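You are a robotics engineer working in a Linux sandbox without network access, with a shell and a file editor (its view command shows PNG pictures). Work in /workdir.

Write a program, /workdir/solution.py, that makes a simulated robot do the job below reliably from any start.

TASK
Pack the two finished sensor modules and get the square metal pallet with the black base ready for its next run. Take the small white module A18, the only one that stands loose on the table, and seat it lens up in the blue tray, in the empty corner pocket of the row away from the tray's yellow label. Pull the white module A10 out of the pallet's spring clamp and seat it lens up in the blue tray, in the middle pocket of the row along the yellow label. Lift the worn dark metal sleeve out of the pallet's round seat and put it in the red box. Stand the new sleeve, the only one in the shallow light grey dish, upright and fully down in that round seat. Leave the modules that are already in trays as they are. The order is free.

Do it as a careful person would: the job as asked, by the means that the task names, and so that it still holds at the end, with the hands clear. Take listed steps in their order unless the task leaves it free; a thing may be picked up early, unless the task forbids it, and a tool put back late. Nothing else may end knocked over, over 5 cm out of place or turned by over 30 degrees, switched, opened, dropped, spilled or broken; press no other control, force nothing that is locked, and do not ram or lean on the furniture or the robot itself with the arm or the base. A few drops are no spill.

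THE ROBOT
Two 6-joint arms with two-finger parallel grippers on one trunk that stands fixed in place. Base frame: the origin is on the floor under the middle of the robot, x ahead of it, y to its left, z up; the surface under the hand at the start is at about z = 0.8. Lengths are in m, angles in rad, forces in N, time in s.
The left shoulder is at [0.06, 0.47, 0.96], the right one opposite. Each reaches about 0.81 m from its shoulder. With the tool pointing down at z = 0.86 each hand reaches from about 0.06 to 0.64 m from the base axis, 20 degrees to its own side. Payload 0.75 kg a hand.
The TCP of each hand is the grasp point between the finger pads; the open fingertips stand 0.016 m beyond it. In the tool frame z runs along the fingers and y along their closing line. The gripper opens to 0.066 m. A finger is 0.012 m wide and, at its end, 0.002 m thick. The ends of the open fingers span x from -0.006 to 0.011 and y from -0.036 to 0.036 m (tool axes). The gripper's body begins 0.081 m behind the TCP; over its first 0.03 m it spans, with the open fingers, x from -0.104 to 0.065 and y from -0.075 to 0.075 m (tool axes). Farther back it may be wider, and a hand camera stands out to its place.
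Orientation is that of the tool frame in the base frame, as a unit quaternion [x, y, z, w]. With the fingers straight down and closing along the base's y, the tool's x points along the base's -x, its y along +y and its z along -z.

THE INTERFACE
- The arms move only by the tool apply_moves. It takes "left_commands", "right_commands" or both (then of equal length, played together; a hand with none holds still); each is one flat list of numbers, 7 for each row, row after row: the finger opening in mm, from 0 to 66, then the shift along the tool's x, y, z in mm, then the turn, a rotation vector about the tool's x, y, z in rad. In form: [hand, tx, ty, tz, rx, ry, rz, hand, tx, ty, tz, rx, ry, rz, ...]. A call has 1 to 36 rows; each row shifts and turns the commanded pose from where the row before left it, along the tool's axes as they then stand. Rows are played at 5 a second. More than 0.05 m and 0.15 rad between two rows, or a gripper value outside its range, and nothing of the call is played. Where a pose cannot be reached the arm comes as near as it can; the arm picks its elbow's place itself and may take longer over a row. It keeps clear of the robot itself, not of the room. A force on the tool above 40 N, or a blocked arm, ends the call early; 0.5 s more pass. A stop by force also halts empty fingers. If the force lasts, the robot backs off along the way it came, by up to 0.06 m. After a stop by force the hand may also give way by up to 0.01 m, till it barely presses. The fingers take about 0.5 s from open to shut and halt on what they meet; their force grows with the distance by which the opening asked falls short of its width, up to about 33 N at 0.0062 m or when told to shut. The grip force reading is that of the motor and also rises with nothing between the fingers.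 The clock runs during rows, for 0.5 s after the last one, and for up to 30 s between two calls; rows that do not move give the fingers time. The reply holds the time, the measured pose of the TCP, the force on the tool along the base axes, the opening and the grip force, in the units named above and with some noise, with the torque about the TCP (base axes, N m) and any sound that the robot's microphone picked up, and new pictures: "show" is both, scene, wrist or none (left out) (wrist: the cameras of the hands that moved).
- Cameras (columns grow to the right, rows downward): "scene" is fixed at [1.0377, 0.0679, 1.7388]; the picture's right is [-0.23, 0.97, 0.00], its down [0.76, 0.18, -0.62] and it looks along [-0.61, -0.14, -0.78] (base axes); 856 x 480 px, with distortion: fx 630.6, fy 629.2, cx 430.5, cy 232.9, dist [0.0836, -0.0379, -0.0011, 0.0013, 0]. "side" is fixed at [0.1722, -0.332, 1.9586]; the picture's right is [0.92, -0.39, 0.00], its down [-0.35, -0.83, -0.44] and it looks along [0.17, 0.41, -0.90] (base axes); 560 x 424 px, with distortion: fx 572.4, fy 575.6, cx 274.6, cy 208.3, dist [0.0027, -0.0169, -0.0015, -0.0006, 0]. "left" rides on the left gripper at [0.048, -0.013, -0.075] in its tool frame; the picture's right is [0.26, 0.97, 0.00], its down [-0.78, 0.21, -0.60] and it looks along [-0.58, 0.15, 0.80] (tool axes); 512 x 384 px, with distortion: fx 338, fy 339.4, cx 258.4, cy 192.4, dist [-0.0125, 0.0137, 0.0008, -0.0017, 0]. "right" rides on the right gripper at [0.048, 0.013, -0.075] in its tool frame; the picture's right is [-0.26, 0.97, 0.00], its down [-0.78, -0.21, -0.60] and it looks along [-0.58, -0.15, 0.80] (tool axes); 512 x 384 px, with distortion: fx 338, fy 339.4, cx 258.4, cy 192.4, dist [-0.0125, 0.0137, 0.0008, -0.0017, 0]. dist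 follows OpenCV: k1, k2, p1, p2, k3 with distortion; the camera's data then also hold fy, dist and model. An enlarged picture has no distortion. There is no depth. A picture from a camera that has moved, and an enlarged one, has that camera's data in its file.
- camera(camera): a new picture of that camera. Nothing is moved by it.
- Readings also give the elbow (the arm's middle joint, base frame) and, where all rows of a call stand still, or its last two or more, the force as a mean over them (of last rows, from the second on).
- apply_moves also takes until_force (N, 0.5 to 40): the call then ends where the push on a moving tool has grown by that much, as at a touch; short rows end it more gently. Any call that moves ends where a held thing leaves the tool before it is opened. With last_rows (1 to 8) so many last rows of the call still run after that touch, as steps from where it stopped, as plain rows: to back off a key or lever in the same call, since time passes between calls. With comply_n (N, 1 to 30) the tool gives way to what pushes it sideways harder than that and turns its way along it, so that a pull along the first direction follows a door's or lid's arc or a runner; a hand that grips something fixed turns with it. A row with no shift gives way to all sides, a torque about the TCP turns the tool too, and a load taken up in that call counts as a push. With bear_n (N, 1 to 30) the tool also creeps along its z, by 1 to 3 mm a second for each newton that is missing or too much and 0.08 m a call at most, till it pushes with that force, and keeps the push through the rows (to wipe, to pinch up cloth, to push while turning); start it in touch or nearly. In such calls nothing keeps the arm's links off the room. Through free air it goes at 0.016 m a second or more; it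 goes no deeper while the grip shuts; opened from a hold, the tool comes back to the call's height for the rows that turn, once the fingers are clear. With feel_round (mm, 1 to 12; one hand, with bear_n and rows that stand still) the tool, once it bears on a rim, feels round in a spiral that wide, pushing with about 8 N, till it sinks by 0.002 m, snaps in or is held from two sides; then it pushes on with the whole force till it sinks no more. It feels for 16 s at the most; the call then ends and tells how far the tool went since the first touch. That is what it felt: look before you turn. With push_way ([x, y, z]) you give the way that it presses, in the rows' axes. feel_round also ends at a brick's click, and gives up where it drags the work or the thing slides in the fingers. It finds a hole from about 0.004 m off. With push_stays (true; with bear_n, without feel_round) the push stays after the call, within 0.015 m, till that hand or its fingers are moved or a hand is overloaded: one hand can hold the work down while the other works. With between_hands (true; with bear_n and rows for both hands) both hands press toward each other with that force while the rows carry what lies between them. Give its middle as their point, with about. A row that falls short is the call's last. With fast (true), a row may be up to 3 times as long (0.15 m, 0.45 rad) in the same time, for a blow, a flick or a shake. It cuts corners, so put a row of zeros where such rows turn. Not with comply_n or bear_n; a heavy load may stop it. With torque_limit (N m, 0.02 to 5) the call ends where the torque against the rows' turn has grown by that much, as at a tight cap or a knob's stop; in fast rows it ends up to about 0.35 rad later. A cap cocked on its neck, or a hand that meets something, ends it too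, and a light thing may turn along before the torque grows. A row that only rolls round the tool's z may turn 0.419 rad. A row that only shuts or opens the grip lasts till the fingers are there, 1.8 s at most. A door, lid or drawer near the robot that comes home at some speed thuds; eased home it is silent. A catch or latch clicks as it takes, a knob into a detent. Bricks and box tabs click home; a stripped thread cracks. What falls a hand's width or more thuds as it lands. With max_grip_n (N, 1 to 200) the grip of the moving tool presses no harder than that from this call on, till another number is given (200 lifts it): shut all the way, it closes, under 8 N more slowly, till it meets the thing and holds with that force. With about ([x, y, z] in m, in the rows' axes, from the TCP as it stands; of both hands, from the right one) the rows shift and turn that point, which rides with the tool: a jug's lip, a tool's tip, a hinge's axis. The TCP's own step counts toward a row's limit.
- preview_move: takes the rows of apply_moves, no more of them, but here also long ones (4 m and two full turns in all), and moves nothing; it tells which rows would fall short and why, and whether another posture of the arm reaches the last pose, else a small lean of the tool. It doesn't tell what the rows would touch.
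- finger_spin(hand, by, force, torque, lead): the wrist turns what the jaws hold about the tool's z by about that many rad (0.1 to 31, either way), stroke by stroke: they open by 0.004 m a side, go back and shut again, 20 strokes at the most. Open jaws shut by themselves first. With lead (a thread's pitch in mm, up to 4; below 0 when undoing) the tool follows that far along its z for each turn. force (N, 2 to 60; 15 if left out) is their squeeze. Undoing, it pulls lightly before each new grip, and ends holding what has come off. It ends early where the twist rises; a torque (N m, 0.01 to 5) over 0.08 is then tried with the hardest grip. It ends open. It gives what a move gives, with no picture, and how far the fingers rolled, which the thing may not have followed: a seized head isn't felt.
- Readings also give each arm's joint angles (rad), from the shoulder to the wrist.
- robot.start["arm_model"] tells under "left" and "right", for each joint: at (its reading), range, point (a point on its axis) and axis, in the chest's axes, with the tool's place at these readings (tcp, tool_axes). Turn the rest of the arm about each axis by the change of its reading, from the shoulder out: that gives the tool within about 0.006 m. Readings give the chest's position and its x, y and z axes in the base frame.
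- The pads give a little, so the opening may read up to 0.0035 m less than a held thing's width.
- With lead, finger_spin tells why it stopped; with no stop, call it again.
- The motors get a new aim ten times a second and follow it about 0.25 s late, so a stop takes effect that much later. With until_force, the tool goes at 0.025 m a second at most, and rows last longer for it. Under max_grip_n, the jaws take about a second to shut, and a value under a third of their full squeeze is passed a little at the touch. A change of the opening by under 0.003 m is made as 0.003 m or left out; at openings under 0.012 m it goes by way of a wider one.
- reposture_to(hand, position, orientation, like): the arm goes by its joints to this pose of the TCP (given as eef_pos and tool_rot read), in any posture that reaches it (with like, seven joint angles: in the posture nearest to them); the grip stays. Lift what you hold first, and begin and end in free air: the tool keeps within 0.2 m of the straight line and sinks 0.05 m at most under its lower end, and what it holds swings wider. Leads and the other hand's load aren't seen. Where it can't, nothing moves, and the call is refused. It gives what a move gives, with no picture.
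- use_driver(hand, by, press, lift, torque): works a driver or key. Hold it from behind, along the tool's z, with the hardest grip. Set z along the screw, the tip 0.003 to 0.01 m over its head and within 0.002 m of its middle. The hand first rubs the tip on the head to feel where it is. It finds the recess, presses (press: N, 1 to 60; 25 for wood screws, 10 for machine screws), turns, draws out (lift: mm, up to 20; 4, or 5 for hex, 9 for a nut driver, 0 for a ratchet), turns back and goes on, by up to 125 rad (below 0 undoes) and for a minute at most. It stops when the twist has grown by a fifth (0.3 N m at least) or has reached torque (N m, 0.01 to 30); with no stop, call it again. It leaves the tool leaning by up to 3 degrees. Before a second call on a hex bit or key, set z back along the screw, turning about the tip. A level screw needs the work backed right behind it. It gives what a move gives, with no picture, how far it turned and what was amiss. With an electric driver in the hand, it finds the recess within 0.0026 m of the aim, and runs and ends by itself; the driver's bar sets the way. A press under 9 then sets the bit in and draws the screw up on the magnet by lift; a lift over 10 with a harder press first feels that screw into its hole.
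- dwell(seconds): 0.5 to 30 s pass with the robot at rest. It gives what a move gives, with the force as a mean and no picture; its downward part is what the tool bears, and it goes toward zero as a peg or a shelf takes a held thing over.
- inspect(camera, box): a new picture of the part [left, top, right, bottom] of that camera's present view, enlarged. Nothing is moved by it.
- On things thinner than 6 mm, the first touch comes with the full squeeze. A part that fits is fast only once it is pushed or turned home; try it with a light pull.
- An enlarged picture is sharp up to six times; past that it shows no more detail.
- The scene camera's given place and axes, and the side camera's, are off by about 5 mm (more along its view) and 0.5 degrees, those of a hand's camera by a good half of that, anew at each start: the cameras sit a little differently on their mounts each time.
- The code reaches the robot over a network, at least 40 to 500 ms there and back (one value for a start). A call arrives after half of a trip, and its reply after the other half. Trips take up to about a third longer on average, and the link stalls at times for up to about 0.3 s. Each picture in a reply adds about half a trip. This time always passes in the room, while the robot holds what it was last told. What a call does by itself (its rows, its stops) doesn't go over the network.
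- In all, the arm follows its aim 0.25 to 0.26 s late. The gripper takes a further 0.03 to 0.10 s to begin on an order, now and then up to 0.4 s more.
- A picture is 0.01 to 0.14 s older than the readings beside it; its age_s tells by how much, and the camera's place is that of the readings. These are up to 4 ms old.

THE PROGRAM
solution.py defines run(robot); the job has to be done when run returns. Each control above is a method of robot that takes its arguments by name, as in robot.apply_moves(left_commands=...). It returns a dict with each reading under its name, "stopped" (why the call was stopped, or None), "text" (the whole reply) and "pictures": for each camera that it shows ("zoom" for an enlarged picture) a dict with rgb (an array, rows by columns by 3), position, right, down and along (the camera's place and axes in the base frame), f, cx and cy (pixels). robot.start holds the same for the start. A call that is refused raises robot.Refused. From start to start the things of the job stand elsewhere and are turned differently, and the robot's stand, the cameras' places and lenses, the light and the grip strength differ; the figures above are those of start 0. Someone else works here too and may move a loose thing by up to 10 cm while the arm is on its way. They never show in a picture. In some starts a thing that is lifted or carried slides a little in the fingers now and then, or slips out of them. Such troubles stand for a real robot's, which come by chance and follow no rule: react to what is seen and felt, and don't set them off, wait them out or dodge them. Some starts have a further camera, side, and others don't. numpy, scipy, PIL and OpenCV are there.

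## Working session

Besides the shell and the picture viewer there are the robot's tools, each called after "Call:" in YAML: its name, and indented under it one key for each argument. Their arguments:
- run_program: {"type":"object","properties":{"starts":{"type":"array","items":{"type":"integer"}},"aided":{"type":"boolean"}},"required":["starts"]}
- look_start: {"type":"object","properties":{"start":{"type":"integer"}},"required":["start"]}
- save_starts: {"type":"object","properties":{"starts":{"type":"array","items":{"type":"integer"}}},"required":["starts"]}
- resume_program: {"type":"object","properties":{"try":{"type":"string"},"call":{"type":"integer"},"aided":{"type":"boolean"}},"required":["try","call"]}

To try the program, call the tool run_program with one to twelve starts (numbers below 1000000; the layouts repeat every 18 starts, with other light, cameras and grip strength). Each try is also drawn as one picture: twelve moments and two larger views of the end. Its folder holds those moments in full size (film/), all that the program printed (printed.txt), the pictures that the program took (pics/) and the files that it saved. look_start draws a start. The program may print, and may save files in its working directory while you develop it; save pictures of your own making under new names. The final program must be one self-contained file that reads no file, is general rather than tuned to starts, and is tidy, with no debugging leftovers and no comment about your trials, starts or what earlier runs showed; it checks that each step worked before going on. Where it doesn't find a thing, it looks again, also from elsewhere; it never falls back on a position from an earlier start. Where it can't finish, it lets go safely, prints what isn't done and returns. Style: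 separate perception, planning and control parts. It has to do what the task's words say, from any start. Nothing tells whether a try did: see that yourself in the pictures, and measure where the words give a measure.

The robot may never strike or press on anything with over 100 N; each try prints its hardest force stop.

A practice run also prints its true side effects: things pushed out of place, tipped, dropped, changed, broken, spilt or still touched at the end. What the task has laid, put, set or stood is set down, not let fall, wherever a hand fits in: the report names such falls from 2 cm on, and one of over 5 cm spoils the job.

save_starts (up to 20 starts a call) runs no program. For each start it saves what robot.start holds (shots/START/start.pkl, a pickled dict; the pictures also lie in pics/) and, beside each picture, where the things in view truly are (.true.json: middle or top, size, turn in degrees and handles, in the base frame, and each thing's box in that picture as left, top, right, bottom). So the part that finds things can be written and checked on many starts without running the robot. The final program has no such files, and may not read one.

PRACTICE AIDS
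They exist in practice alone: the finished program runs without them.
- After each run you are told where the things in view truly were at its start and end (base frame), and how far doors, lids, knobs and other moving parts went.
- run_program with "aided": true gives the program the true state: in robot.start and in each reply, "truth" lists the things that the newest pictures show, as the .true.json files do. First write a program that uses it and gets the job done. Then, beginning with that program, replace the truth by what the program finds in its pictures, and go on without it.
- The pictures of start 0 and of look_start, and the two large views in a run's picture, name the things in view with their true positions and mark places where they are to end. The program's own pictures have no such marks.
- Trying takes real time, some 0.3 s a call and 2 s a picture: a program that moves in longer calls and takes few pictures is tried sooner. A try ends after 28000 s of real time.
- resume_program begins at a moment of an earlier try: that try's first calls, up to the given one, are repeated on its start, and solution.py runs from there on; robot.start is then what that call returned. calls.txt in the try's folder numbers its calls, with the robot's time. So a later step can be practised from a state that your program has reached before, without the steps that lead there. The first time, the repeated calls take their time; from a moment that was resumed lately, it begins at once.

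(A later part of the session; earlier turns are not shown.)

View /workdir/runs/038_start216/film.png

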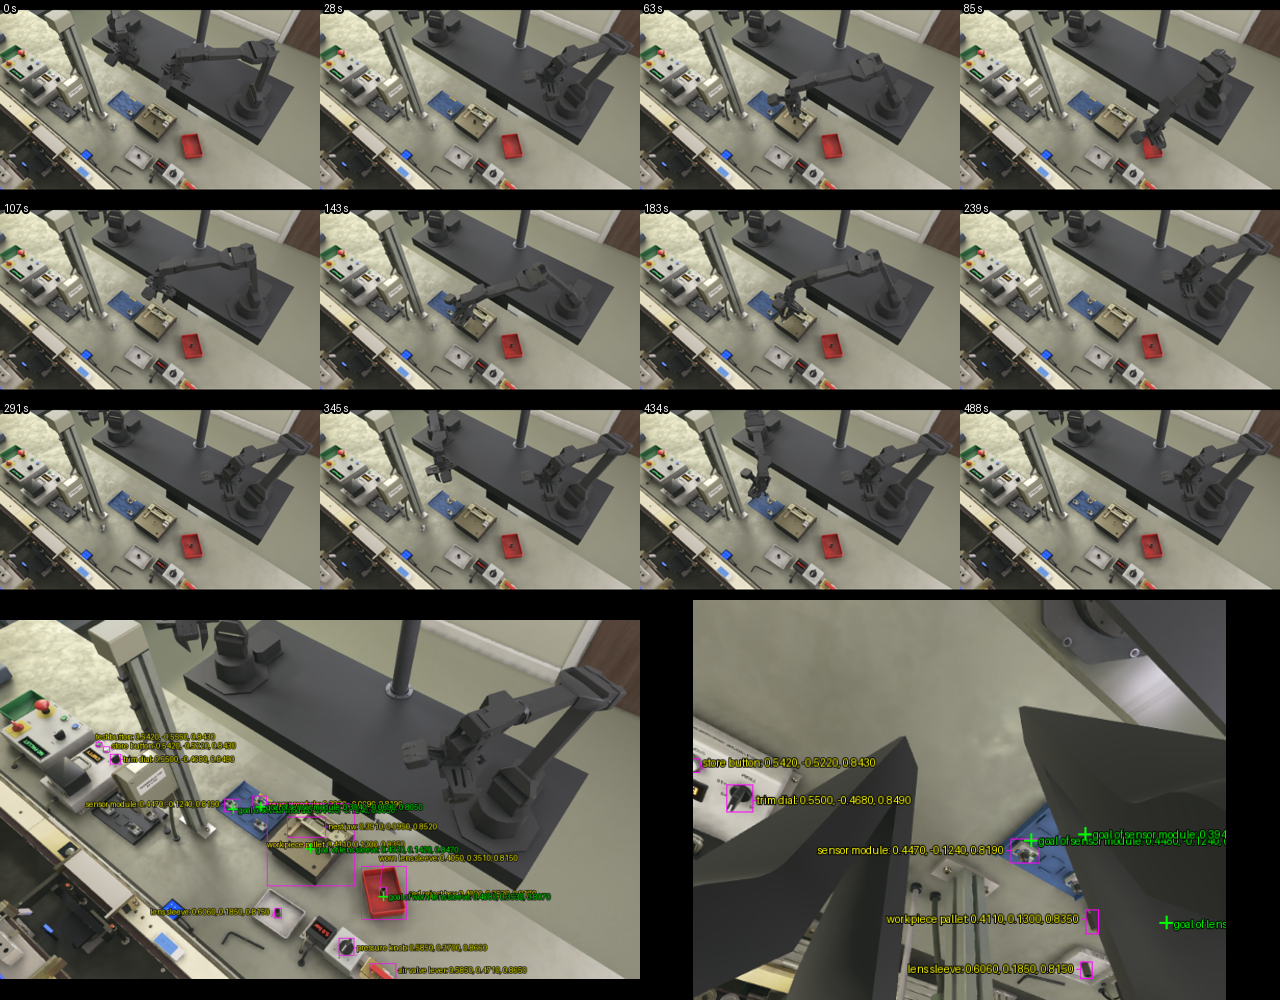

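Call:
run_program:
  starts: [224,225,226,227,228,229,230,231,232,233,234,235]

```text
start 224: the program ran to its end; ended at 358 s after 100 calls; force stops 0; side effects: none; picture: runs/039_start224/film.png
truly, at the start (base frame, m): sensor module middle [0.576, -0.017, 0.814], turned -140.0 degrees; blue module tray back right pocket top [0.347, -0.124, 0.805], turned -90.0 degrees; sensor module middle [0.28, 0.126, 0.872], turned -90.0 degrees; blue module tray front middle pocket top [0.293, -0.07, 0.805], turned -90.0 degrees; worn lens sleeve middle [0.331, 0.142, 0.858], turned -90.0 degrees; red reject box middle [0.414, 0.36, 0.817], turned 171.0 degrees; lens sleeve middle [0.505, 0.185, 0.815], turned -90.0 degrees; round pallet seat top [0.331, 0.142, 0.847], turned -90.0 degrees; blue module tray middle [0.32, -0.07, 0.807], turned -90.0 degrees; sensor module middle [0.347, -0.016, 0.819], turned -90.0 degrees; nest jaw middle [0.29, 0.095, 0.852], slid to 0.0004 (shut 0.0, open 0.006); workpiece pallet middle [0.31, 0.13, 0.835], turned -90.0 degrees; sensor module middle [0.507, -0.269, 0.819], turned -89.0 degrees; sensor module middle [0.561, -0.267, 0.819], turned -89.0 degrees; sensor module middle [0.508, -0.323, 0.819], turned -89.0 degrees; black module tray middle [0.535, -0.322, 0.807], turned -89.0 degrees
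truly, at the end (base frame, m): sensor module middle [0.346, -0.125, 0.819], turned -90.0 degrees; blue module tray back right pocket top [0.347, -0.124, 0.805], turned -90.0 degrees; sensor module middle [0.292, -0.069, 0.819], turned 91.0 degrees; blue module tray front middle pocket top [0.293, -0.07, 0.805], turned -90.0 degrees; worn lens sleeve middle [0.411, 0.359, 0.815], turned -54.0 degrees; red reject box middle [0.414, 0.36, 0.817], turned 171.0 degrees; lens sleeve middle [0.33, 0.142, 0.858], turned -105.0 degrees; round pallet seat top [0.331, 0.142, 0.847], turned -90.0 degrees; workpiece pallet middle [0.31, 0.13, 0.835], turned -90.0 degrees; nest jaw middle [0.29, 0.095, 0.852], slid to -0.0 (shut 0.0, open 0.006); sensor module middle [0.509, -0.377, 0.819], turned -89.0 degrees; sensor module middle [0.508, -0.323, 0.819], turned -89.0 degrees; trim dial middle [0.55, -0.468, 0.849], turned to 0.0 degrees (shut -90.0, open 90.0); sensor module middle [0.507, -0.269, 0.819], turned -89.0 degrees; pressure knob middle [0.585, 0.37, 0.866], turned to 0.0 degrees (shut -90.0, open 45.0); store button middle [0.542, -0.522, 0.843], slid to -0.0 (shut 0.0, open 0.003)
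truly, parts that move: nest jaw slides from 0 (shut) to 6 (open) mm: 0.4 at the start, -0 to 0.6 on the way, -0 at the end; pressure knob turns from -90 (shut) to 45 (open) degrees: 0 at the start, 0 to 0 on the way, 0 at the end; air valve lever turns from 0 (shut) to 90 (open) degrees: 0 at the start, 0 to 0 on the way, 0 at the end; trim dial turns from -90 (shut) to 90 (open) degrees: 0 at the start, 0 to 0 on the way, 0 at the end; store button slides from 0 (shut) to 3 (open) mm: -0 at the start, -0 to -0 on the way, -0 at the end; alcohol dispenser dish slides from 0 (shut) to 5 (open) mm: -0 at the start, -0 to -0 on the way, -0 at the end

start 225: the program ran to its end; ended at 352 s after 100 calls; force stops 0; side effects: none; picture: runs/039_start225/film.png
truly, at the start (base frame, m): sensor module middle [0.491, 0.049, 0.814], turned -72.0 degrees; blue module tray back right pocket top [0.391, -0.124, 0.805], turned -90.0 degrees; sensor module middle [0.324, 0.126, 0.872], turned -90.0 degrees; blue module tray front middle pocket top [0.337, -0.07, 0.805], turned -90.0 degrees; worn lens sleeve middle [0.375, 0.142, 0.858], turned -90.0 degrees; red reject box middle [0.408, 0.352, 0.817], turned -95.0 degrees; lens sleeve middle [0.549, 0.185, 0.815], turned -90.0 degrees; round pallet seat top [0.375, 0.142, 0.847], turned -90.0 degrees; blue module tray middle [0.364, -0.07, 0.807], turned -90.0 degrees; sensor module middle [0.391, -0.016, 0.819], turned -90.0 degrees; nest jaw middle [0.334, 0.095, 0.852], slid to 0.0004 (shut 0.0, open 0.006); workpiece pallet middle [0.354, 0.13, 0.835], turned -90.0 degrees; sensor module middle [0.551, -0.269, 0.819], turned -88.0 degrees; sensor module middle [0.552, -0.323, 0.819],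 turned -88.0 degrees; sensor module middle [0.605, -0.267, 0.819], turned -88.0 degrees; pressure knob middle [0.535, 0.37, 0.866], turned to 0.0 degrees (shut -90.0, open 45.0)
truly, at the end (base frame, m): sensor module middle [0.395, -0.126, 0.819], turned -90.0 degrees; blue module tray back right pocket top [0.395, -0.126, 0.805], turned -89.0 degrees; sensor module middle [0.342, -0.073, 0.819], turned -89.0 degrees; blue module tray front middle pocket top [0.34, -0.073, 0.805], turned -89.0 degrees; worn lens sleeve middle [0.404, 0.352, 0.815], turned -124.0 degrees; red reject box middle [0.408, 0.352, 0.817], turned -95.0 degrees; lens sleeve middle [0.375, 0.142, 0.858], turned -106.0 degrees; round pallet seat top [0.375, 0.142, 0.847], turned -90.0 degrees; pressure knob middle [0.535, 0.37, 0.866], turned to 0.0 degrees (shut -90.0, open 45.0); trim dial middle [0.5, -0.468, 0.849], turned to 0.0 degrees (shut -90.0, open 90.0); air valve lever middle [0.535, 0.471, 0.865], turned to 0.0 degrees (shut 0.0, open 90.0); workpiece pallet middle [0.354, 0.13, 0.835], turned -90.0 degrees; store button middle [0.492, -0.522, 0.843], slid to -0.0 (shut 0.0, open 0.003); nest jaw middle [0.334, 0.095, 0.852], slid to -0.0 (shut 0.0, open 0.006); test button middle [0.492, -0.555, 0.843], slid to -0.0 (shut 0.0, open 0.003); alcohol dispenser dish middle [0.515, 0.6, 0.863], slid to -0.0 (shut 0.0, open 0.005)
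truly, parts that move: nest jaw slides from 0 (shut) to 6 (open) mm: 0.4 at the start, -0 to 0.6 on the way, -0 at the end; pressure knob turns from -90 (shut) to 45 (open) degrees: 0 at the start, 0 to 0 on the way, 0 at the end; air valve lever turns from 0 (shut) to 90 (open) degrees: 0 at the start, 0 to 0 on the way, 0 at the end; trim dial turns from -90 (shut) to 90 (open) degrees: 0 at the start, 0 to 0 on the way, 0 at the end; store button slides from 0 (shut) to 3 (open) mm: -0 at the start, -0 to -0 on the way, -0 at the end; test button slides from 0 (shut) to 3 (open) mm: -0 at the start, -0 to -0 on the way, -0 at the end; alcohol dispenser dish slides from 0 (shut) to 5 (open) mm: -0 at the start, -0 to -0 on the way, -0 at the end

start 226: the program ran to its end; ended at 415 s after 121 calls; force stops 0; side effects: none; picture: runs/039_start226/film.png
truly, at the start (base frame, m): sensor module middle [0.564, 0.072, 0.814], turned 140.0 degrees; blue module tray back right pocket top [0.441, -0.124, 0.805], turned -90.0 degrees; sensor module middle [0.374, 0.126, 0.872], turned -90.0 degrees; blue module tray front middle pocket top [0.387, -0.07, 0.805], turned -90.0 degrees; worn lens sleeve middle [0.425, 0.142, 0.858], turned -90.0 degrees; red reject box middle [0.312, 0.386, 0.817], turned 145.0 degrees; lens sleeve middle [0.599, 0.185, 0.815], turned -90.0 degrees; round pallet seat top [0.425, 0.142, 0.847], turned -90.0 degrees; pressure knob middle [0.535, 0.37, 0.866], turned to 0.0 degrees (shut -90.0, open 45.0); air valve lever middle [0.535, 0.471, 0.865], turned to 0.0 degrees (shut 0.0, open 90.0); blue module tray middle [0.414, -0.07, 0.807], turned -90.0 degrees; nest jaw middle [0.384, 0.095, 0.852], slid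 to 0.0004 (shut 0.0, open 0.006); sensor module middle [0.441, -0.016, 0.819], turned -90.0 degrees; workpiece pallet middle [0.404, 0.13, 0.835], turned -90.0 degrees; alcohol dispenser dish middle [0.515, 0.6, 0.863], slid to -0.0 (shut 0.0, open 0.005); sleeve dish middle [0.599, 0.185, 0.808], turned -86.0 degrees
truly, at the end (base frame, m): sensor module middle [0.438, -0.125, 0.819], turned -90.0 degrees; blue module tray back right pocket top [0.439, -0.124, 0.805], turned -90.0 degrees; sensor module middle [0.385, -0.07, 0.819], turned -90.0 degrees; blue module tray front middle pocket top [0.385, -0.07, 0.805], turned -90.0 degrees; worn lens sleeve middle [0.309, 0.385, 0.815], turned -64.0 degrees; red reject box middle [0.312, 0.386, 0.817], turned 145.0 degrees; lens sleeve middle [0.424, 0.142, 0.858], turned -76.0 degrees; round pallet seat top [0.425, 0.142, 0.847], turned -90.0 degrees; trim dial middle [0.5, -0.468, 0.849], turned to 0.0 degrees (shut -90.0, open 90.0); pressure knob middle [0.535, 0.37, 0.866], turned to 0.0 degrees (shut -90.0, open 45.0); air valve lever middle [0.535, 0.471, 0.865], turned to 0.0 degrees (shut 0.0, open 90.0); store button middle [0.492, -0.522, 0.843], slid to -0.0 (shut 0.0, open 0.003); workpiece pallet middle [0.404, 0.13, 0.835], turned -90.0 degrees; nest jaw middle [0.384, 0.095, 0.852], slid to -0.0 (shut 0.0, open 0.006); alcohol dispenser dish middle [0.515, 0.6, 0.863], slid to -0.0 (shut 0.0, open 0.005); alcohol dispenser middle [0.515, 0.6, 0.827], turned -90.0 degrees
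truly, parts that move: pressure knob turns from -90 (shut) to 45 (open) degrees: 0 at the start, 0 to 0 on the way, 0 at the end; air valve lever turns from 0 (shut) to 90 (open) degrees: 0 at the start, 0 to 0 on the way, 0 at the end; nest jaw slides from 0 (shut) to 6 (open) mm: 0.4 at the start, -0 to 0.6 on the way, -0 at the end; alcohol dispenser dish slides from 0 (shut) to 5 (open) mm: -0 at the start, -0 to -0 on the way, -0 at the end; tester hood turns from 0 (shut) to 105 (open) degrees: -0 at the start, -0 to -0 on the way, -0 at the end; trim dial turns from -90 (shut) to 90 (open) degrees: 0 at the start, 0 to 0 on the way, 0 at the end; store button slides from 0 (shut) to 3 (open) mm: -0 at the start, -0 to -0 on the way, -0 at the end; pallet stopper slides from 0 (shut) to 12 (open) mm: -0 at the start, -0 to -0 on the way, -0 at the end

start 227: the program ran to its end; ended at 339 s after 91 calls; force stops 0; side effects: none; picture: runs/039_start227/film.png
truly, at the start (base frame, m): sensor module middle [0.657, -0.156, 0.814], turned -63.0 degrees; blue module tray back right pocket top [0.436, -0.324, 0.805], turned -90.0 degrees; sensor module middle [0.369, -0.074, 0.872], turned -90.0 degrees; blue module tray front middle pocket top [0.382, -0.27, 0.805], turned -90.0 degrees; worn lens sleeve middle [0.42, -0.058, 0.858], turned -90.0 degrees; red reject box middle [0.458, 0.133, 0.817], turned -34.0 degrees; lens sleeve middle [0.594, -0.015, 0.815], turned -90.0 degrees; round pallet seat top [0.42, -0.058, 0.847], turned -90.0 degrees; workpiece pallet middle [0.399, -0.07, 0.835], turned -90.0 degrees; nest jaw middle [0.379, -0.105, 0.852], slid to 0.0004 (shut 0.0, open 0.006); pressure knob middle [0.585, 0.17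, 0.866], turned to 0.0 degrees (shut -90.0, open 45.0); sleeve dish middle [0.594, -0.015, 0.808], turned -86.0 degrees; air valve lever middle [0.585, 0.271, 0.865], turned to 0.0 degrees (shut 0.0, open 90.0); sensor module middle [0.436, -0.216, 0.819], turned -90.0 degrees; blue module tray middle [0.409, -0.27, 0.807], turned -90.0 degrees; hex key middle [0.699, -0.03, 0.802], turned -78.0 degrees
truly, at the end (base frame, m): sensor module middle [0.436, -0.323, 0.819], turned -90.0 degrees; blue module tray back right pocket top [0.436, -0.324, 0.805], turned -90.0 degrees; sensor module middle [0.382, -0.271, 0.819], turned -90.0 degrees; blue module tray front middle pocket top [0.382, -0.27, 0.805], turned -90.0 degrees; worn lens sleeve middle [0.453, 0.134, 0.815], turned -64.0 degrees; red reject box middle [0.458, 0.133, 0.817], turned -34.0 degrees; lens sleeve middle [0.42, -0.057, 0.858], turned -29.0 degrees; round pallet seat top [0.42, -0.058, 0.847], turned -90.0 degrees; blue module tray middle [0.409, -0.27, 0.807], turned -90.0 degrees; sensor module middle [0.436, -0.216, 0.819], turned -90.0 degrees; nest jaw middle [0.379, -0.105, 0.852], slid to -0.0 (shut 0.0, open 0.006); alcohol dispenser middle [0.565, 0.4, 0.827], turned -90.0 degrees; air valve lever middle [0.585, 0.271, 0.865], turned to 0.0 degrees (shut 0.0, open 90.0); workpiece pallet middle [0.399, -0.07, 0.835], turned -90.0 degrees
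truly, parts that move: nest jaw slides from 0 (shut) to 6 (open) mm: 0.4 at the start, -0 to 0.6 on the way, -0 at the end; pressure knob turns from -90 (shut) to 45 (open) degrees: 0 at the start, 0 to 0 on the way, 0 at the end; air valve lever turns from 0 (shut) to 90 (open) degrees: 0 at the start, 0 to 0 on the way, 0 at the end; alcohol dispenser dish slides from 0 (shut) to 5 (open) mm: -0 at the start, -0 to -0 on the way, -0 at the end; parts scale tare button slides from 0 (shut) to 2 (open) mm: -0 at the start, -0 to -0 on the way, -0 at the end; pallet stopper slides from 0 (shut) to 12 (open) mm: -0 at the start, -0 to -0 on the way, -0 at the end

start 228: the program ran to its end; ended at 406 s after 115 calls; force stops 0; side effects: none; picture: runs/039_start228/film.png
truly, at the start (base frame, m): sensor module middle [0.411, 0.008, 0.814], turned 11.0 degrees; blue module tray back right pocket top [0.316, -0.124, 0.805], turned -90.0 degrees; sensor module middle [0.249, 0.126, 0.872], turned -90.0 degrees; blue module tray front middle pocket top [0.262, -0.07, 0.805], turned -90.0 degrees; worn lens sleeve middle [0.3, 0.142, 0.858], turned -90.0 degrees; red reject box middle [0.389, 0.359, 0.817], turned 4.0 degrees; lens sleeve middle [0.474, 0.185, 0.815], turned -90.0 degrees; round pallet seat top [0.3, 0.142, 0.847], turned -90.0 degrees; sensor module middle [0.316, -0.016, 0.819], turned -90.0 degrees; blue module tray middle [0.289, -0.07, 0.807], turned -90.0 degrees; nest jaw middle [0.259, 0.095, 0.852], slid to 0.0004 (shut 0.0, open 0.006); workpiece pallet middle [0.279, 0.13, 0.835], turned -90.0 degrees; pressure knob middle [0.535, 0.37, 0.866], turned to 0.0 degrees (shut -90.0, open 45.0); air valve lever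 middle [0.535, 0.471, 0.865], turned to 0.0 degrees (shut 0.0, open 90.0); sensor module middle [0.476, -0.269, 0.819], turned -89.0 degrees; sleeve dish middle [0.474, 0.185, 0.808], turned -86.0 degrees
truly, at the end (base frame, m): sensor module middle [0.316, -0.124, 0.819], turned 90.0 degrees; blue module tray back right pocket top [0.316, -0.124, 0.805], turned -90.0 degrees; sensor module middle [0.262, -0.07, 0.819], turned 90.0 degrees; blue module tray front middle pocket top [0.262, -0.07, 0.805], turned -90.0 degrees; worn lens sleeve middle [0.386, 0.358, 0.815], turned -51.0 degrees; red reject box middle [0.389, 0.359, 0.817], turned 4.0 degrees; lens sleeve middle [0.299, 0.142, 0.858], turned -90.0 degrees; round pallet seat top [0.3, 0.142, 0.847], turned -90.0 degrees; pressure knob middle [0.535, 0.37, 0.866], turned to 0.0 degrees (shut -90.0, open 45.0); workpiece pallet middle [0.279, 0.13, 0.835], turned -90.0 degrees; trim dial middle [0.5, -0.468, 0.849], turned to 0.0 degrees (shut -90.0, open 90.0); sensor module middle [0.478, -0.377, 0.819], turned -89.0 degrees; sensor module middle [0.477, -0.323, 0.819], turned -89.0 degrees; nest jaw middle [0.259, 0.095, 0.852], slid to -0.0 (shut 0.0, open 0.006); air valve lever middle [0.535, 0.471, 0.865], turned to 0.0 degrees (shut 0.0, open 90.0); sensor module middle [0.476, -0.269, 0.819], turned -89.0 degrees
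truly, parts that move: nest jaw slides from 0 (shut) to 6 (open) mm: 0.4 at the start, -0 to 0.5 on the way, -0 at the end; pressure knob turns from -90 (shut) to 45 (open) degrees: 0 at the start, 0 to 0 on the way, 0 at the end; air valve lever turns from 0 (shut) to 90 (open) degrees: 0 at the start, 0 to 0 on the way, 0 at the end; trim dial turns from -90 (shut) to 90 (open) degrees: 0 at the start, 0 to 0 on the way, 0 at the end; alcohol dispenser dish slides from 0 (shut) to 5 (open) mm: -0 at the start, -0 to -0 on the way, -0 at the end
A18 is not where it was

start 229: the program ran to its end; ended at 351 s after 103 calls; force stops 0; side effects: none; picture: runs/039_start229/film.png
truly, at the start (base frame, m): sensor module middle [0.427, -0.081, 0.814], turned 25.0 degrees; blue module tray back right pocket top [0.351, -0.174, 0.805], turned -90.0 degrees; sensor module middle [0.284, 0.076, 0.872], turned -90.0 degrees; blue module tray front middle pocket top [0.297, -0.12, 0.805], turned -90.0 degrees; worn lens sleeve middle [0.335, 0.092, 0.858], turned -90.0 degrees; red reject box middle [0.347, 0.353, 0.817], turned -57.0 degrees; lens sleeve middle [0.509, 0.135, 0.815], turned -90.0 degrees; round pallet seat top [0.335, 0.092, 0.847], turned -90.0 degrees; nest jaw middle [0.294, 0.045, 0.852], slid to 0.0004 (shut 0.0, open 0.006); workpiece pallet middle [0.314, 0.08, 0.835], turned -90.0 degrees; sensor module middle [0.351, -0.066, 0.819], turned -90.0 degrees; blue module tray middle [0.324, -0.12, 0.807], turned -90.0 degrees; sleeve dish middle [0.509, 0.135, 0.808], turned -86.0 degrees; pressure knob middle [0.585, 0.32, 0.866], turned to 0.0 degrees (shut -90.0, open 45.0); air valve lever middle [0.585, 0.421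, 0.865], turned to 0.0 degrees (shut 0.0, open 90.0); hex key middle [0.614, 0.12, 0.802], turned -78.0 degrees
truly, at the end (base frame, m): sensor module middle [0.347, -0.174, 0.819], turned 89.0 degrees; blue module tray back right pocket top [0.347, -0.174, 0.805], turned -91.0 degrees; sensor module middle [0.294, -0.12, 0.819], turned -90.0 degrees; blue module tray front middle pocket top [0.294, -0.12, 0.805], turned -91.0 degrees; worn lens sleeve middle [0.343, 0.352, 0.815], turned -86.0 degrees; red reject box middle [0.347, 0.353, 0.817], turned -57.0 degrees; lens sleeve middle [0.335, 0.092, 0.858], turned -84.0 degrees; round pallet seat top [0.335, 0.092, 0.847], turned -90.0 degrees; sensor module middle [0.512, -0.373, 0.819], turned -89.0 degrees; sensor module middle [0.511, -0.319, 0.819], turned -89.0 degrees; sensor module middle [0.513, -0.427, 0.819], turned -89.0 degrees; blue module tray middle [0.321, -0.12, 0.807], turned -91.0 degrees; workpiece pallet middle [0.314, 0.08, 0.835], turned -90.0 degrees; air valve lever middle [0.585, 0.421, 0.865], turned to 0.0 degrees (shut 0.0, open 90.0); pressure knob middle [0.585, 0.32, 0.866], turned to 0.0 degrees (shut -90.0, open 45.0); black module tray middle [0.539, -0.372, 0.807], turned -89.0 degrees
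truly, parts that move: nest jaw slides from 0 (shut) to 6 (open) mm: 0.4 at the start, -0 to 0.6 on the way, -0 at the end; pressure knob turns from -90 (shut) to 45 (open) degrees: 0 at the start, 0 to 0 on the way, 0 at the end; air valve lever turns from 0 (shut) to 90 (open) degrees: 0 at the start, 0 to 0 on the way, 0 at the end; alcohol dispenser dish slides from 0 (shut) to 5 (open) mm: -0 at the start, -0 to -0 on the way, -0 at the end

start 230: the program ran to its end; ended at 420 s after 120 calls; force stops 0; side effects: none; picture: runs/039_start230/film.png
truly, at the start (base frame, m): sensor module middle [0.564, 0.03, 0.814], turned 163.0 degrees; blue module tray back right pocket top [0.47, -0.174, 0.805], turned -90.0 degrees; sensor module middle [0.403, 0.076, 0.872], turned -90.0 degrees; blue module tray front middle pocket top [0.416, -0.12, 0.805], turned -90.0 degrees; worn lens sleeve middle [0.454, 0.092, 0.858], turned -90.0 degrees; red reject box middle [0.396, 0.267, 0.817], turned -92.0 degrees; lens sleeve middle [0.628, 0.135, 0.815], turned -90.0 degrees; round pallet seat top [0.454, 0.092, 0.847], turned -90.0 degrees; nest jaw middle [0.413, 0.045, 0.852], slid to 0.0004 (shut 0.0, open 0.006); workpiece pallet middle [0.433, 0.08, 0.835], turned -90.0 degrees; blue module tray middle [0.443, -0.12, 0.807], turned -90.0 degrees; sensor module middle [0.47, -0.066, 0.819], turned -90.0 degrees; pressure knob middle [0.585, 0.32, 0.866], turned to 0.0 degrees (shut -90.0, open 45.0); air valve lever middle [0.585, 0.421, 0.865], turned to 0.0 degrees (shut 0.0, open 90.0); sleeve dish middle [0.628, 0.135, 0.808], turned -86.0 degrees; sensor module middle [0.63, -0.319, 0.819], turned -88.0 degrees
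truly, at the end (base frame, m): sensor module middle [0.468, -0.174, 0.819], turned 90.0 degrees; blue module tray back right pocket top [0.47, -0.173, 0.805], turned -90.0 degrees; sensor module middle [0.415, -0.12, 0.819], turned -90.0 degrees; blue module tray front middle pocket top [0.416, -0.119, 0.805], turned -90.0 degrees; worn lens sleeve middle [0.393, 0.265, 0.815], turned -123.0 degrees; red reject box middle [0.396, 0.267, 0.817], turned -92.0 degrees; lens sleeve middle [0.453, 0.092, 0.858], turned -72.0 degrees; round pallet seat top [0.454, 0.092, 0.847], turned -90.0 degrees; air valve lever middle [0.585, 0.421, 0.865], turned to 0.0 degrees (shut 0.0, open 90.0); pressure knob middle [0.585, 0.32, 0.866], turned to 0.0 degrees (shut -90.0, open 45.0); trim dial middle [0.55, -0.518, 0.849], turned to 0.0 degrees (shut -90.0, open 90.0); alcohol dispenser dish middle [0.565, 0.55, 0.863], slid to -0.0 (shut 0.0, open 0.005); store button middle [0.542, -0.572, 0.843], slid to -0.0 (shut 0.0, open 0.003); blue module tray middle [0.443, -0.119, 0.807], turned -90.0 degrees; workpiece pallet middle [0.433, 0.08, 0.835], turned -90.0 degrees; test button middle [0.542, -0.605, 0.843], slid to -0.0 (shut 0.0, open 0.003)
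truly, parts that move: nest jaw slides from 0 (shut) to 6 (open) mm: 0.4 at the start, -0 to 0.6 on the way, -0 at the end; pressure knob turns from -90 (shut) to 45 (open) degrees: 0 at the start, 0 to 0 on the way, 0 at the end; air valve lever turns from 0 (shut) to 90 (open) degrees: 0 at the start, 0 to 0 on the way, 0 at the end; alcohol dispenser dish slides from 0 (shut) to 5 (open) mm: -0 at the start, -0 to -0 on the way, -0 at the end; trim dial turns from -90 (shut) to 90 (open) degrees: 0 at the start, 0 to 0 on the way, 0 at the end; store button slides from 0 (shut) to 3 (open) mm: -0 at the start, -0 to -0 on the way, -0 at the end; test button slides from 0 (shut) to 3 (open) mm: -0 at the start, -0 to -0 on the way, -0 at the end
A18 is not where it was

start 231: the program ran to its end; ended at 345 s after 93 calls; force stops 0; side effects: none; picture: runs/039_start231/film.png
truly, at the start (base frame, m): sensor module middle [0.642, -0.106, 0.814], turned 128.0 degrees; blue module tray back right pocket top [0.444, -0.324, 0.805], turned -90.0 degrees; sensor module middle [0.377, -0.074, 0.872], turned -90.0 degrees; blue module tray front middle pocket top [0.39, -0.27, 0.805], turned -90.0 degrees; worn lens sleeve middle [0.428, -0.058, 0.858], turned -90.0 degrees; red reject box middle [0.303, 0.13, 0.817], turned -139.0 degrees; lens sleeve middle [0.602, -0.015, 0.815], turned -90.0 degrees; round pallet seat top [0.428, -0.058, 0.847], turned -90.0 degrees; blue module tray middle [0.417, -0.27, 0.807], turned -90.0 degrees; sensor module middle [0.444, -0.216, 0.819], turned -90.0 degrees; nest jaw middle [0.387, -0.105, 0.852], slid to 0.0004 (shut 0.0, open 0.006); workpiece pallet middle [0.407, -0.07, 0.835], turned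 -90.0 degrees; sensor module middle [0.604, -0.469, 0.819], turned -88.0 degrees; sensor module middle [0.605, -0.523, 0.819], turned -88.0 degrees; pressure knob middle [0.585, 0.17, 0.866], turned to 0.0 degrees (shut -90.0, open 45.0); sensor module middle [0.658, -0.467, 0.819], turned -88.0 degrees
truly, at the end (base frame, m): sensor module middle [0.444, -0.324, 0.819], turned 90.0 degrees; blue module tray back right pocket top [0.444, -0.324, 0.805], turned -90.0 degrees; sensor module middle [0.39, -0.27, 0.819], turned -90.0 degrees; blue module tray front middle pocket top [0.39, -0.27, 0.805], turned -90.0 degrees; worn lens sleeve middle [0.3, 0.128, 0.815], turned -80.0 degrees; red reject box middle [0.303, 0.13, 0.817], turned -140.0 degrees; lens sleeve middle [0.427, -0.059, 0.858], turned -23.0 degrees; round pallet seat top [0.428, -0.058, 0.847], turned -90.0 degrees; blue module tray middle [0.417, -0.27, 0.807], turned -90.0 degrees; sensor module middle [0.444, -0.216, 0.819], turned -90.0 degrees; nest jaw middle [0.387, -0.105, 0.852], slid to -0.0 (shut 0.0, open 0.006); alcohol dispenser dish middle [0.565, 0.4, 0.863], slid to -0.0 (shut 0.0, open 0.005); alcohol dispenser middle [0.565, 0.4, 0.827], turned -90.0 degrees; air valve lever middle [0.585, 0.271, 0.865], turned to 0.0 degrees (shut 0.0, open 90.0); foam cleaning sponge middle [0.56, 0.48, 0.813]; workpiece pallet middle [0.407, -0.07, 0.835], turned -90.0 degrees
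truly, parts that move: nest jaw slides from 0 (shut) to 6 (open) mm: 0.4 at the start, -0 to 0.5 on the way, -0 at the end; pressure knob turns from -90 (shut) to 45 (open) degrees: 0 at the start, 0 to 0 on the way, 0 at the end; alcohol dispenser dish slides from 0 (shut) to 5 (open) mm: -0 at the start, -0 to -0 on the way, -0 at the end; air valve lever turns from 0 (shut) to 90 (open) degrees: 0 at the start, 0 to 0 on the way, 0 at the end; pallet stopper slides from 0 (shut) to 12 (open) mm: -0 at the start, -0 to -0 on the way, -0 at the end

start 232: the program ran to its end; ended at 352 s after 90 calls; force stops 0; side effects: none; picture: runs/039_start232/film.png
truly, at the start (base frame, m): sensor module middle [0.551, 0.007, 0.814], turned -52.0 degrees; blue module tray back right pocket top [0.476, -0.074, 0.805], turned -90.0 degrees; sensor module middle [0.409, 0.176, 0.872], turned -90.0 degrees; blue module tray front middle pocket top [0.422, -0.02, 0.805], turned -90.0 degrees; worn lens sleeve middle [0.46, 0.192, 0.858], turned -90.0 degrees; red reject box middle [0.374, 0.375, 0.817], turned 125.0 degrees; lens sleeve middle [0.634, 0.235, 0.815], turned -90.0 degrees; round pallet seat top [0.46, 0.192, 0.847], turned -90.0 degrees; nest jaw middle [0.419, 0.145, 0.852], slid to 0.0004 (shut 0.0, open 0.006); workpiece pallet middle [0.439, 0.18, 0.835], turned -90.0 degrees; blue module tray middle [0.449, -0.02, 0.807], turned -90.0 degrees; sensor module middle [0.476, 0.034, 0.819], turned -90.0 degrees; pressure knob middle [0.635, 0.42, 0.866], turned to 0.0 degrees (shut -90.0, open 45.0); air valve lever middle [0.635, 0.521, 0.865], turned to 0.0 degrees (shut 0.0, open 90.0); sleeve dish middle [0.634, 0.235, 0.808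], turned -86.0 degrees
truly, at the end (base frame, m): sensor module middle [0.475, -0.075, 0.819], turned -91.0 degrees; blue module tray back right pocket top [0.476, -0.074, 0.805], turned -90.0 degrees; sensor module middle [0.421, -0.019, 0.819], turned 90.0 degrees; blue module tray front middle pocket top [0.422, -0.02, 0.805], turned -90.0 degrees; worn lens sleeve middle [0.371, 0.374, 0.815], turned -86.0 degrees; red reject box middle [0.374, 0.375, 0.817], turned 125.0 degrees; lens sleeve middle [0.459, 0.192, 0.858], turned -75.0 degrees; round pallet seat top [0.46, 0.192, 0.847], turned -90.0 degrees; nest jaw middle [0.419, 0.145, 0.852], slid to -0.0 (shut 0.0, open 0.006); workpiece pallet middle [0.439, 0.18, 0.835], turned -90.0 degrees; trim dial middle [0.6, -0.418, 0.849], turned to 0.0 degrees (shut -90.0, open 90.0); store button middle [0.592, -0.472, 0.843], slid to -0.0 (shut 0.0, open 0.003); test button middle [0.592, -0.505, 0.843], slid to -0.0 (shut 0.0, open 0.003); pressure knob middle [0.635, 0.42, 0.866], turned to 0.0 degrees (shut -90.0, open 45.0)
truly, parts that move: nest jaw slides from 0 (shut) to 6 (open) mm: 0.4 at the start, -0 to 0.6 on the way, -0 at the end; pressure knob turns from -90 (shut) to 45 (open) degrees: 0 at the start, 0 to 0 on the way, 0 at the end; air valve lever turns from 0 (shut) to 90 (open) degrees: 0 at the start, 0 to 0 on the way, 0 at the end; trim dial turns from -90 (shut) to 90 (open) degrees: 0 at the start, 0 to 0 on the way, 0 at the end; store button slides from 0 (shut) to 3 (open) mm: -0 at the start, -0 to -0 on the way, -0 at the end; test button slides from 0 (shut) to 3 (open) mm: -0 at the start, -0 to -0 on the way, -0 at the end; alcohol dispenser dish slides from 0 (shut) to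 5 (open) mm: -0 at the start, -0 to -0 on the way, -0 at the end

start 233: the program ran to its end; ended at 390 s after 117 calls; force stops 0; side effects: none; picture: runs/039_start233/film.png
truly, at the start (base frame, m): sensor module middle [0.602, -0.24, 0.814], turned -74.0 degrees; blue module tray back right pocket top [0.482, -0.224, 0.805], turned -90.0 degrees; sensor module middle [0.415, 0.026, 0.872], turned -90.0 degrees; blue module tray front middle pocket top [0.428, -0.17, 0.805], turned -90.0 degrees; worn lens sleeve middle [0.466, 0.042, 0.858], turned -90.0 degrees; red reject box middle [0.528, 0.284, 0.817], turned -178.0 degrees; lens sleeve middle [0.64, 0.085, 0.815], turned -90.0 degrees; round pallet seat top [0.466, 0.042, 0.847], turned -90.0 degrees; nest jaw middle [0.425, -0.005, 0.852], slid to 0.0004 (shut 0.0, open 0.006); workpiece pallet middle [0.445, 0.03, 0.835], turned -90.0 degrees; return button middle [0.644, -0.752, 0.855], slid to -0.0 (shut 0.0, open 0.003); feed button middle [0.644, -0.805, 0.855], slid to -0.0 (shut 0.0, open 0.003); sensor module middle [0.482, -0.116, 0.819], turned -90.0 degrees; test button middle [0.642, -0.655, 0.843], slid to -0.0 (shut 0.0, open 0.003); store button middle [0.642, -0.622, 0.843], slid to -0.0 (shut 0.0, open 0.003); emergency stop button middle [0.66, -0.872, 0.881], slid to 0.0 (shut 0.0, open 0.007)
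truly, at the end (base frame, m): sensor module middle [0.482, -0.224, 0.819], turned -91.0 degrees; blue module tray back right pocket top [0.482, -0.224, 0.805], turned -90.0 degrees; sensor module middle [0.428, -0.171, 0.819], turned -90.0 degrees; blue module tray front middle pocket top [0.428, -0.17, 0.805], turned -90.0 degrees; worn lens sleeve middle [0.522, 0.283, 0.815], turned -72.0 degrees; red reject box middle [0.528, 0.284, 0.817], turned -177.0 degrees; lens sleeve middle [0.465, 0.042, 0.858], turned -148.0 degrees; round pallet seat top [0.466, 0.042, 0.847], turned -90.0 degrees; blue module tray middle [0.455, -0.17, 0.807], turned -90.0 degrees; sensor module middle [0.482, -0.116, 0.819], turned -90.0 degrees
truly, parts that move: nest jaw slides from 0 (shut) to 6 (open) mm: 0.4 at the start, -0 to 0.5 on the way, -0 at the end; return button slides from 0 (shut) to 3 (open) mm: -0 at the start, -0 to -0 on the way, -0 at the end; feed button slides from 0 (shut) to 3 (open) mm: -0 at the start, -0 to -0 on the way, -0 at the end; test button slides from 0 (shut) to 3 (open) mm: -0 at the start, -0 to -0 on the way, -0 at the end; store button slides from 0 (shut) to 3 (open) mm: -0 at the start, -0 to -0 on the way, -0 at the end; emergency stop button slides from 0 (shut) to 7 (open) mm: 0 at the start, 0 to 0 on the way, 0 at the end; trim dial turns from -90 (shut) to 90 (open) degrees: 0 at the start, 0 to 0 on the way, 0 at the end; nest switch turns from 0 (shut) to 90 (open) degrees: 0 at the start, 0 to 0 on the way, 0 at the end
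A18 is not where it was

start 234: the program ran to its end; ended at 441 s after 123 calls; force stops 0; side effects: none; picture: runs/039_start234/film.png
truly, at the start (base frame, m): sensor module middle [0.564, -0.031, 0.814], turned 37.0 degrees; blue module tray back right pocket top [0.448, -0.124, 0.805], turned -90.0 degrees; sensor module middle [0.381, 0.126, 0.872], turned -90.0 degrees; blue module tray front middle pocket top [0.394, -0.07, 0.805], turned -90.0 degrees; worn lens sleeve middle [0.432, 0.142, 0.858], turned -90.0 degrees; red reject box middle [0.408, 0.353, 0.817], turned -44.0 degrees; lens sleeve middle [0.606, 0.185, 0.815], turned -90.0 degrees; round pallet seat top [0.432, 0.142, 0.847], turned -90.0 degrees; nest jaw middle [0.391, 0.095, 0.852], slid to 0.0004 (shut 0.0, open 0.006); blue module tray middle [0.421, -0.07, 0.807], turned -90.0 degrees; sensor module middle [0.448, -0.016, 0.819], turned -90.0 degrees; workpiece pallet middle [0.411, 0.13, 0.835], turned -90.0 degrees; pressure knob middle [0.585, 0.37, 0.866], turned to 0.0 degrees (shut -90.0, open 45.0); sleeve dish middle [0.606, 0.185, 0.808], turned -86.0 degrees
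truly, at the end (base frame, m): sensor module middle [0.448, -0.124, 0.819], turned 90.0 degrees; blue module tray back right pocket top [0.448, -0.124, 0.805], turned -90.0 degrees; sensor module middle [0.394, -0.07, 0.819], turned -90.0 degrees; blue module tray front middle pocket top [0.394, -0.069, 0.805], turned -90.0 degrees; worn lens sleeve middle [0.404, 0.354, 0.815], turned -73.0 degrees; red reject box middle [0.408, 0.353, 0.817], turned -44.0 degrees; lens sleeve middle [0.431, 0.142, 0.858], turned -106.0 degrees; round pallet seat top [0.432, 0.142, 0.847], turned -90.0 degrees; workpiece pallet middle [0.411, 0.13, 0.835], turned -90.0 degrees; trim dial middle [0.55, -0.468, 0.849], turned to 0.0 degrees (shut -90.0, open 90.0); nest jaw middle [0.391, 0.095, 0.852], slid to -0.0 (shut 0.0, open 0.006); pressure knob middle [0.585, 0.37, 0.866], turned to 0.0 degrees (shut -90.0, open 45.0); store button middle [0.542, -0.522, 0.843], slid to -0.0 (shut 0.0, open 0.003); air valve lever middle [0.585, 0.471, 0.865], turned to 0.0 degrees (shut 0.0, open 90.0)
truly, parts that move: nest jaw slides from 0 (shut) to 6 (open) mm: 0.4 at the start, -0 to 0.6 on the way, -0 at the end; pressure knob turns from -90 (shut) to 45 (open) degrees: 0 at the start, 0 to 0 on the way, 0 at the end; air valve lever turns from 0 (shut) to 90 (open) degrees: 0 at the start, 0 to 0 on the way, 0 at the end; trim dial turns from -90 (shut) to 90 (open) degrees: 0 at the start, 0 to 0 on the way, 0 at the end; store button slides from 0 (shut) to 3 (open) mm: -0 at the start, -0 to -0 on the way, -0 at the end; alcohol dispenser dish slides from 0 (shut) to 5 (open) mm: -0 at the start, -0 to -0 on the way, -0 at the end; test button slides from 0 (shut) to 3 (open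) mm: -0 at the start, -0 to -0 on the way, -0 at the end

start 235: the program ran to its end; ended at 266 s after 80 calls; force stops 0; side effects: none; picture: runs/039_start235/film.png
truly, at the start (base frame, m): sensor module middle [0.602, 0.039, 0.814], turned -76.0 degrees; blue module tray back right pocket top [0.362, -0.124, 0.805], turned -90.0 degrees; sensor module middle [0.295, 0.126, 0.872], turned -90.0 degrees; blue module tray front middle pocket top [0.308, -0.07, 0.805], turned -90.0 degrees; worn lens sleeve middle [0.346, 0.142, 0.858], turned -90.0 degrees; red reject box middle [0.323, 0.372, 0.817], turned -167.0 degrees; lens sleeve middle [0.52, 0.185, 0.815], turned -90.0 degrees; round pallet seat top [0.346, 0.142, 0.847], turned -90.0 degrees; sensor module middle [0.362, -0.016, 0.819], turned -90.0 degrees; blue module tray middle [0.335, -0.07, 0.807], turned -90.0 degrees; nest jaw middle [0.305, 0.095, 0.852], slid to 0.0004 (shut 0.0, open 0.006); workpiece pallet middle [0.325, 0.13, 0.835], turned -90.0 degrees; pressure knob middle [0.585, 0.37, 0.866], turned to 0.0 degrees (shut -90.0, open 45.0); sleeve dish middle [0.52, 0.185, 0.808], turned -86.0 degrees; sensor module middle [0.522, -0.269, 0.819], turned -89.0 degrees; air valve lever middle [0.585, 0.471, 0.865], turned to 0.0 degrees (shut 0.0, open 90.0)
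truly, at the end (base frame, m): sensor module middle [0.362, -0.123, 0.819], turned -89.0 degrees; blue module tray back right pocket top [0.362, -0.123, 0.805], turned -90.0 degrees; sensor module middle [0.307, -0.069, 0.819], turned 90.0 degrees; blue module tray front middle pocket top [0.308, -0.069, 0.805], turned -90.0 degrees; worn lens sleeve middle [0.319, 0.37, 0.815], turned -46.0 degrees; red reject box middle [0.323, 0.372, 0.817], turned -167.0 degrees; lens sleeve middle [0.345, 0.142, 0.858], turned -79.0 degrees; round pallet seat top [0.346, 0.142, 0.847], turned -90.0 degrees; workpiece pallet middle [0.325, 0.13, 0.835], turned -90.0 degrees; nest jaw middle [0.305, 0.095, 0.852], slid to -0.0 (shut 0.0, open 0.006); sensor module middle [0.524, -0.377, 0.819], turned -89.0 degrees; sensor module middle [0.523, -0.323, 0.819], turned -89.0 degrees; trim dial middle [0.55, -0.468, 0.849], turned to 0.0 degrees (shut -90.0, open 90.0); pressure knob middle [0.585, 0.37, 0.866], turned to 0.0 degrees (shut -90.0, open 45.0); sensor module middle [0.522, -0.269, 0.819], turned -89.0 degrees; store button middle [0.542, -0.522, 0.843], slid to -0.0 (shut 0.0, open 0.003)
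truly, parts that move: nest jaw slides from 0 (shut) to 6 (open) mm: 0.4 at the start, -0 to 0.6 on the way, -0 at the end; pressure knob turns from -90 (shut) to 45 (open) degrees: 0 at the start, 0 to 0 on the way, 0 at the end; air valve lever turns from 0 (shut) to 90 (open) degrees: 0 at the start, 0 to 0 on the way, 0 at the end; trim dial turns from -90 (shut) to 90 (open) degrees: 0 at the start, 0 to 0 on the way, 0 at the end; store button slides from 0 (shut) to 3 (open) mm: -0 at the start, -0 to -0 on the way, -0 at the end; alcohol dispenser dish slides from 0 (shut) to 5 (open) mm: -0 at the start, -0 to -0 on the way, -0 at the end
```

```bash
cd /workdir
cmp solution.py final_run039.py
```

```text
(no output)
```

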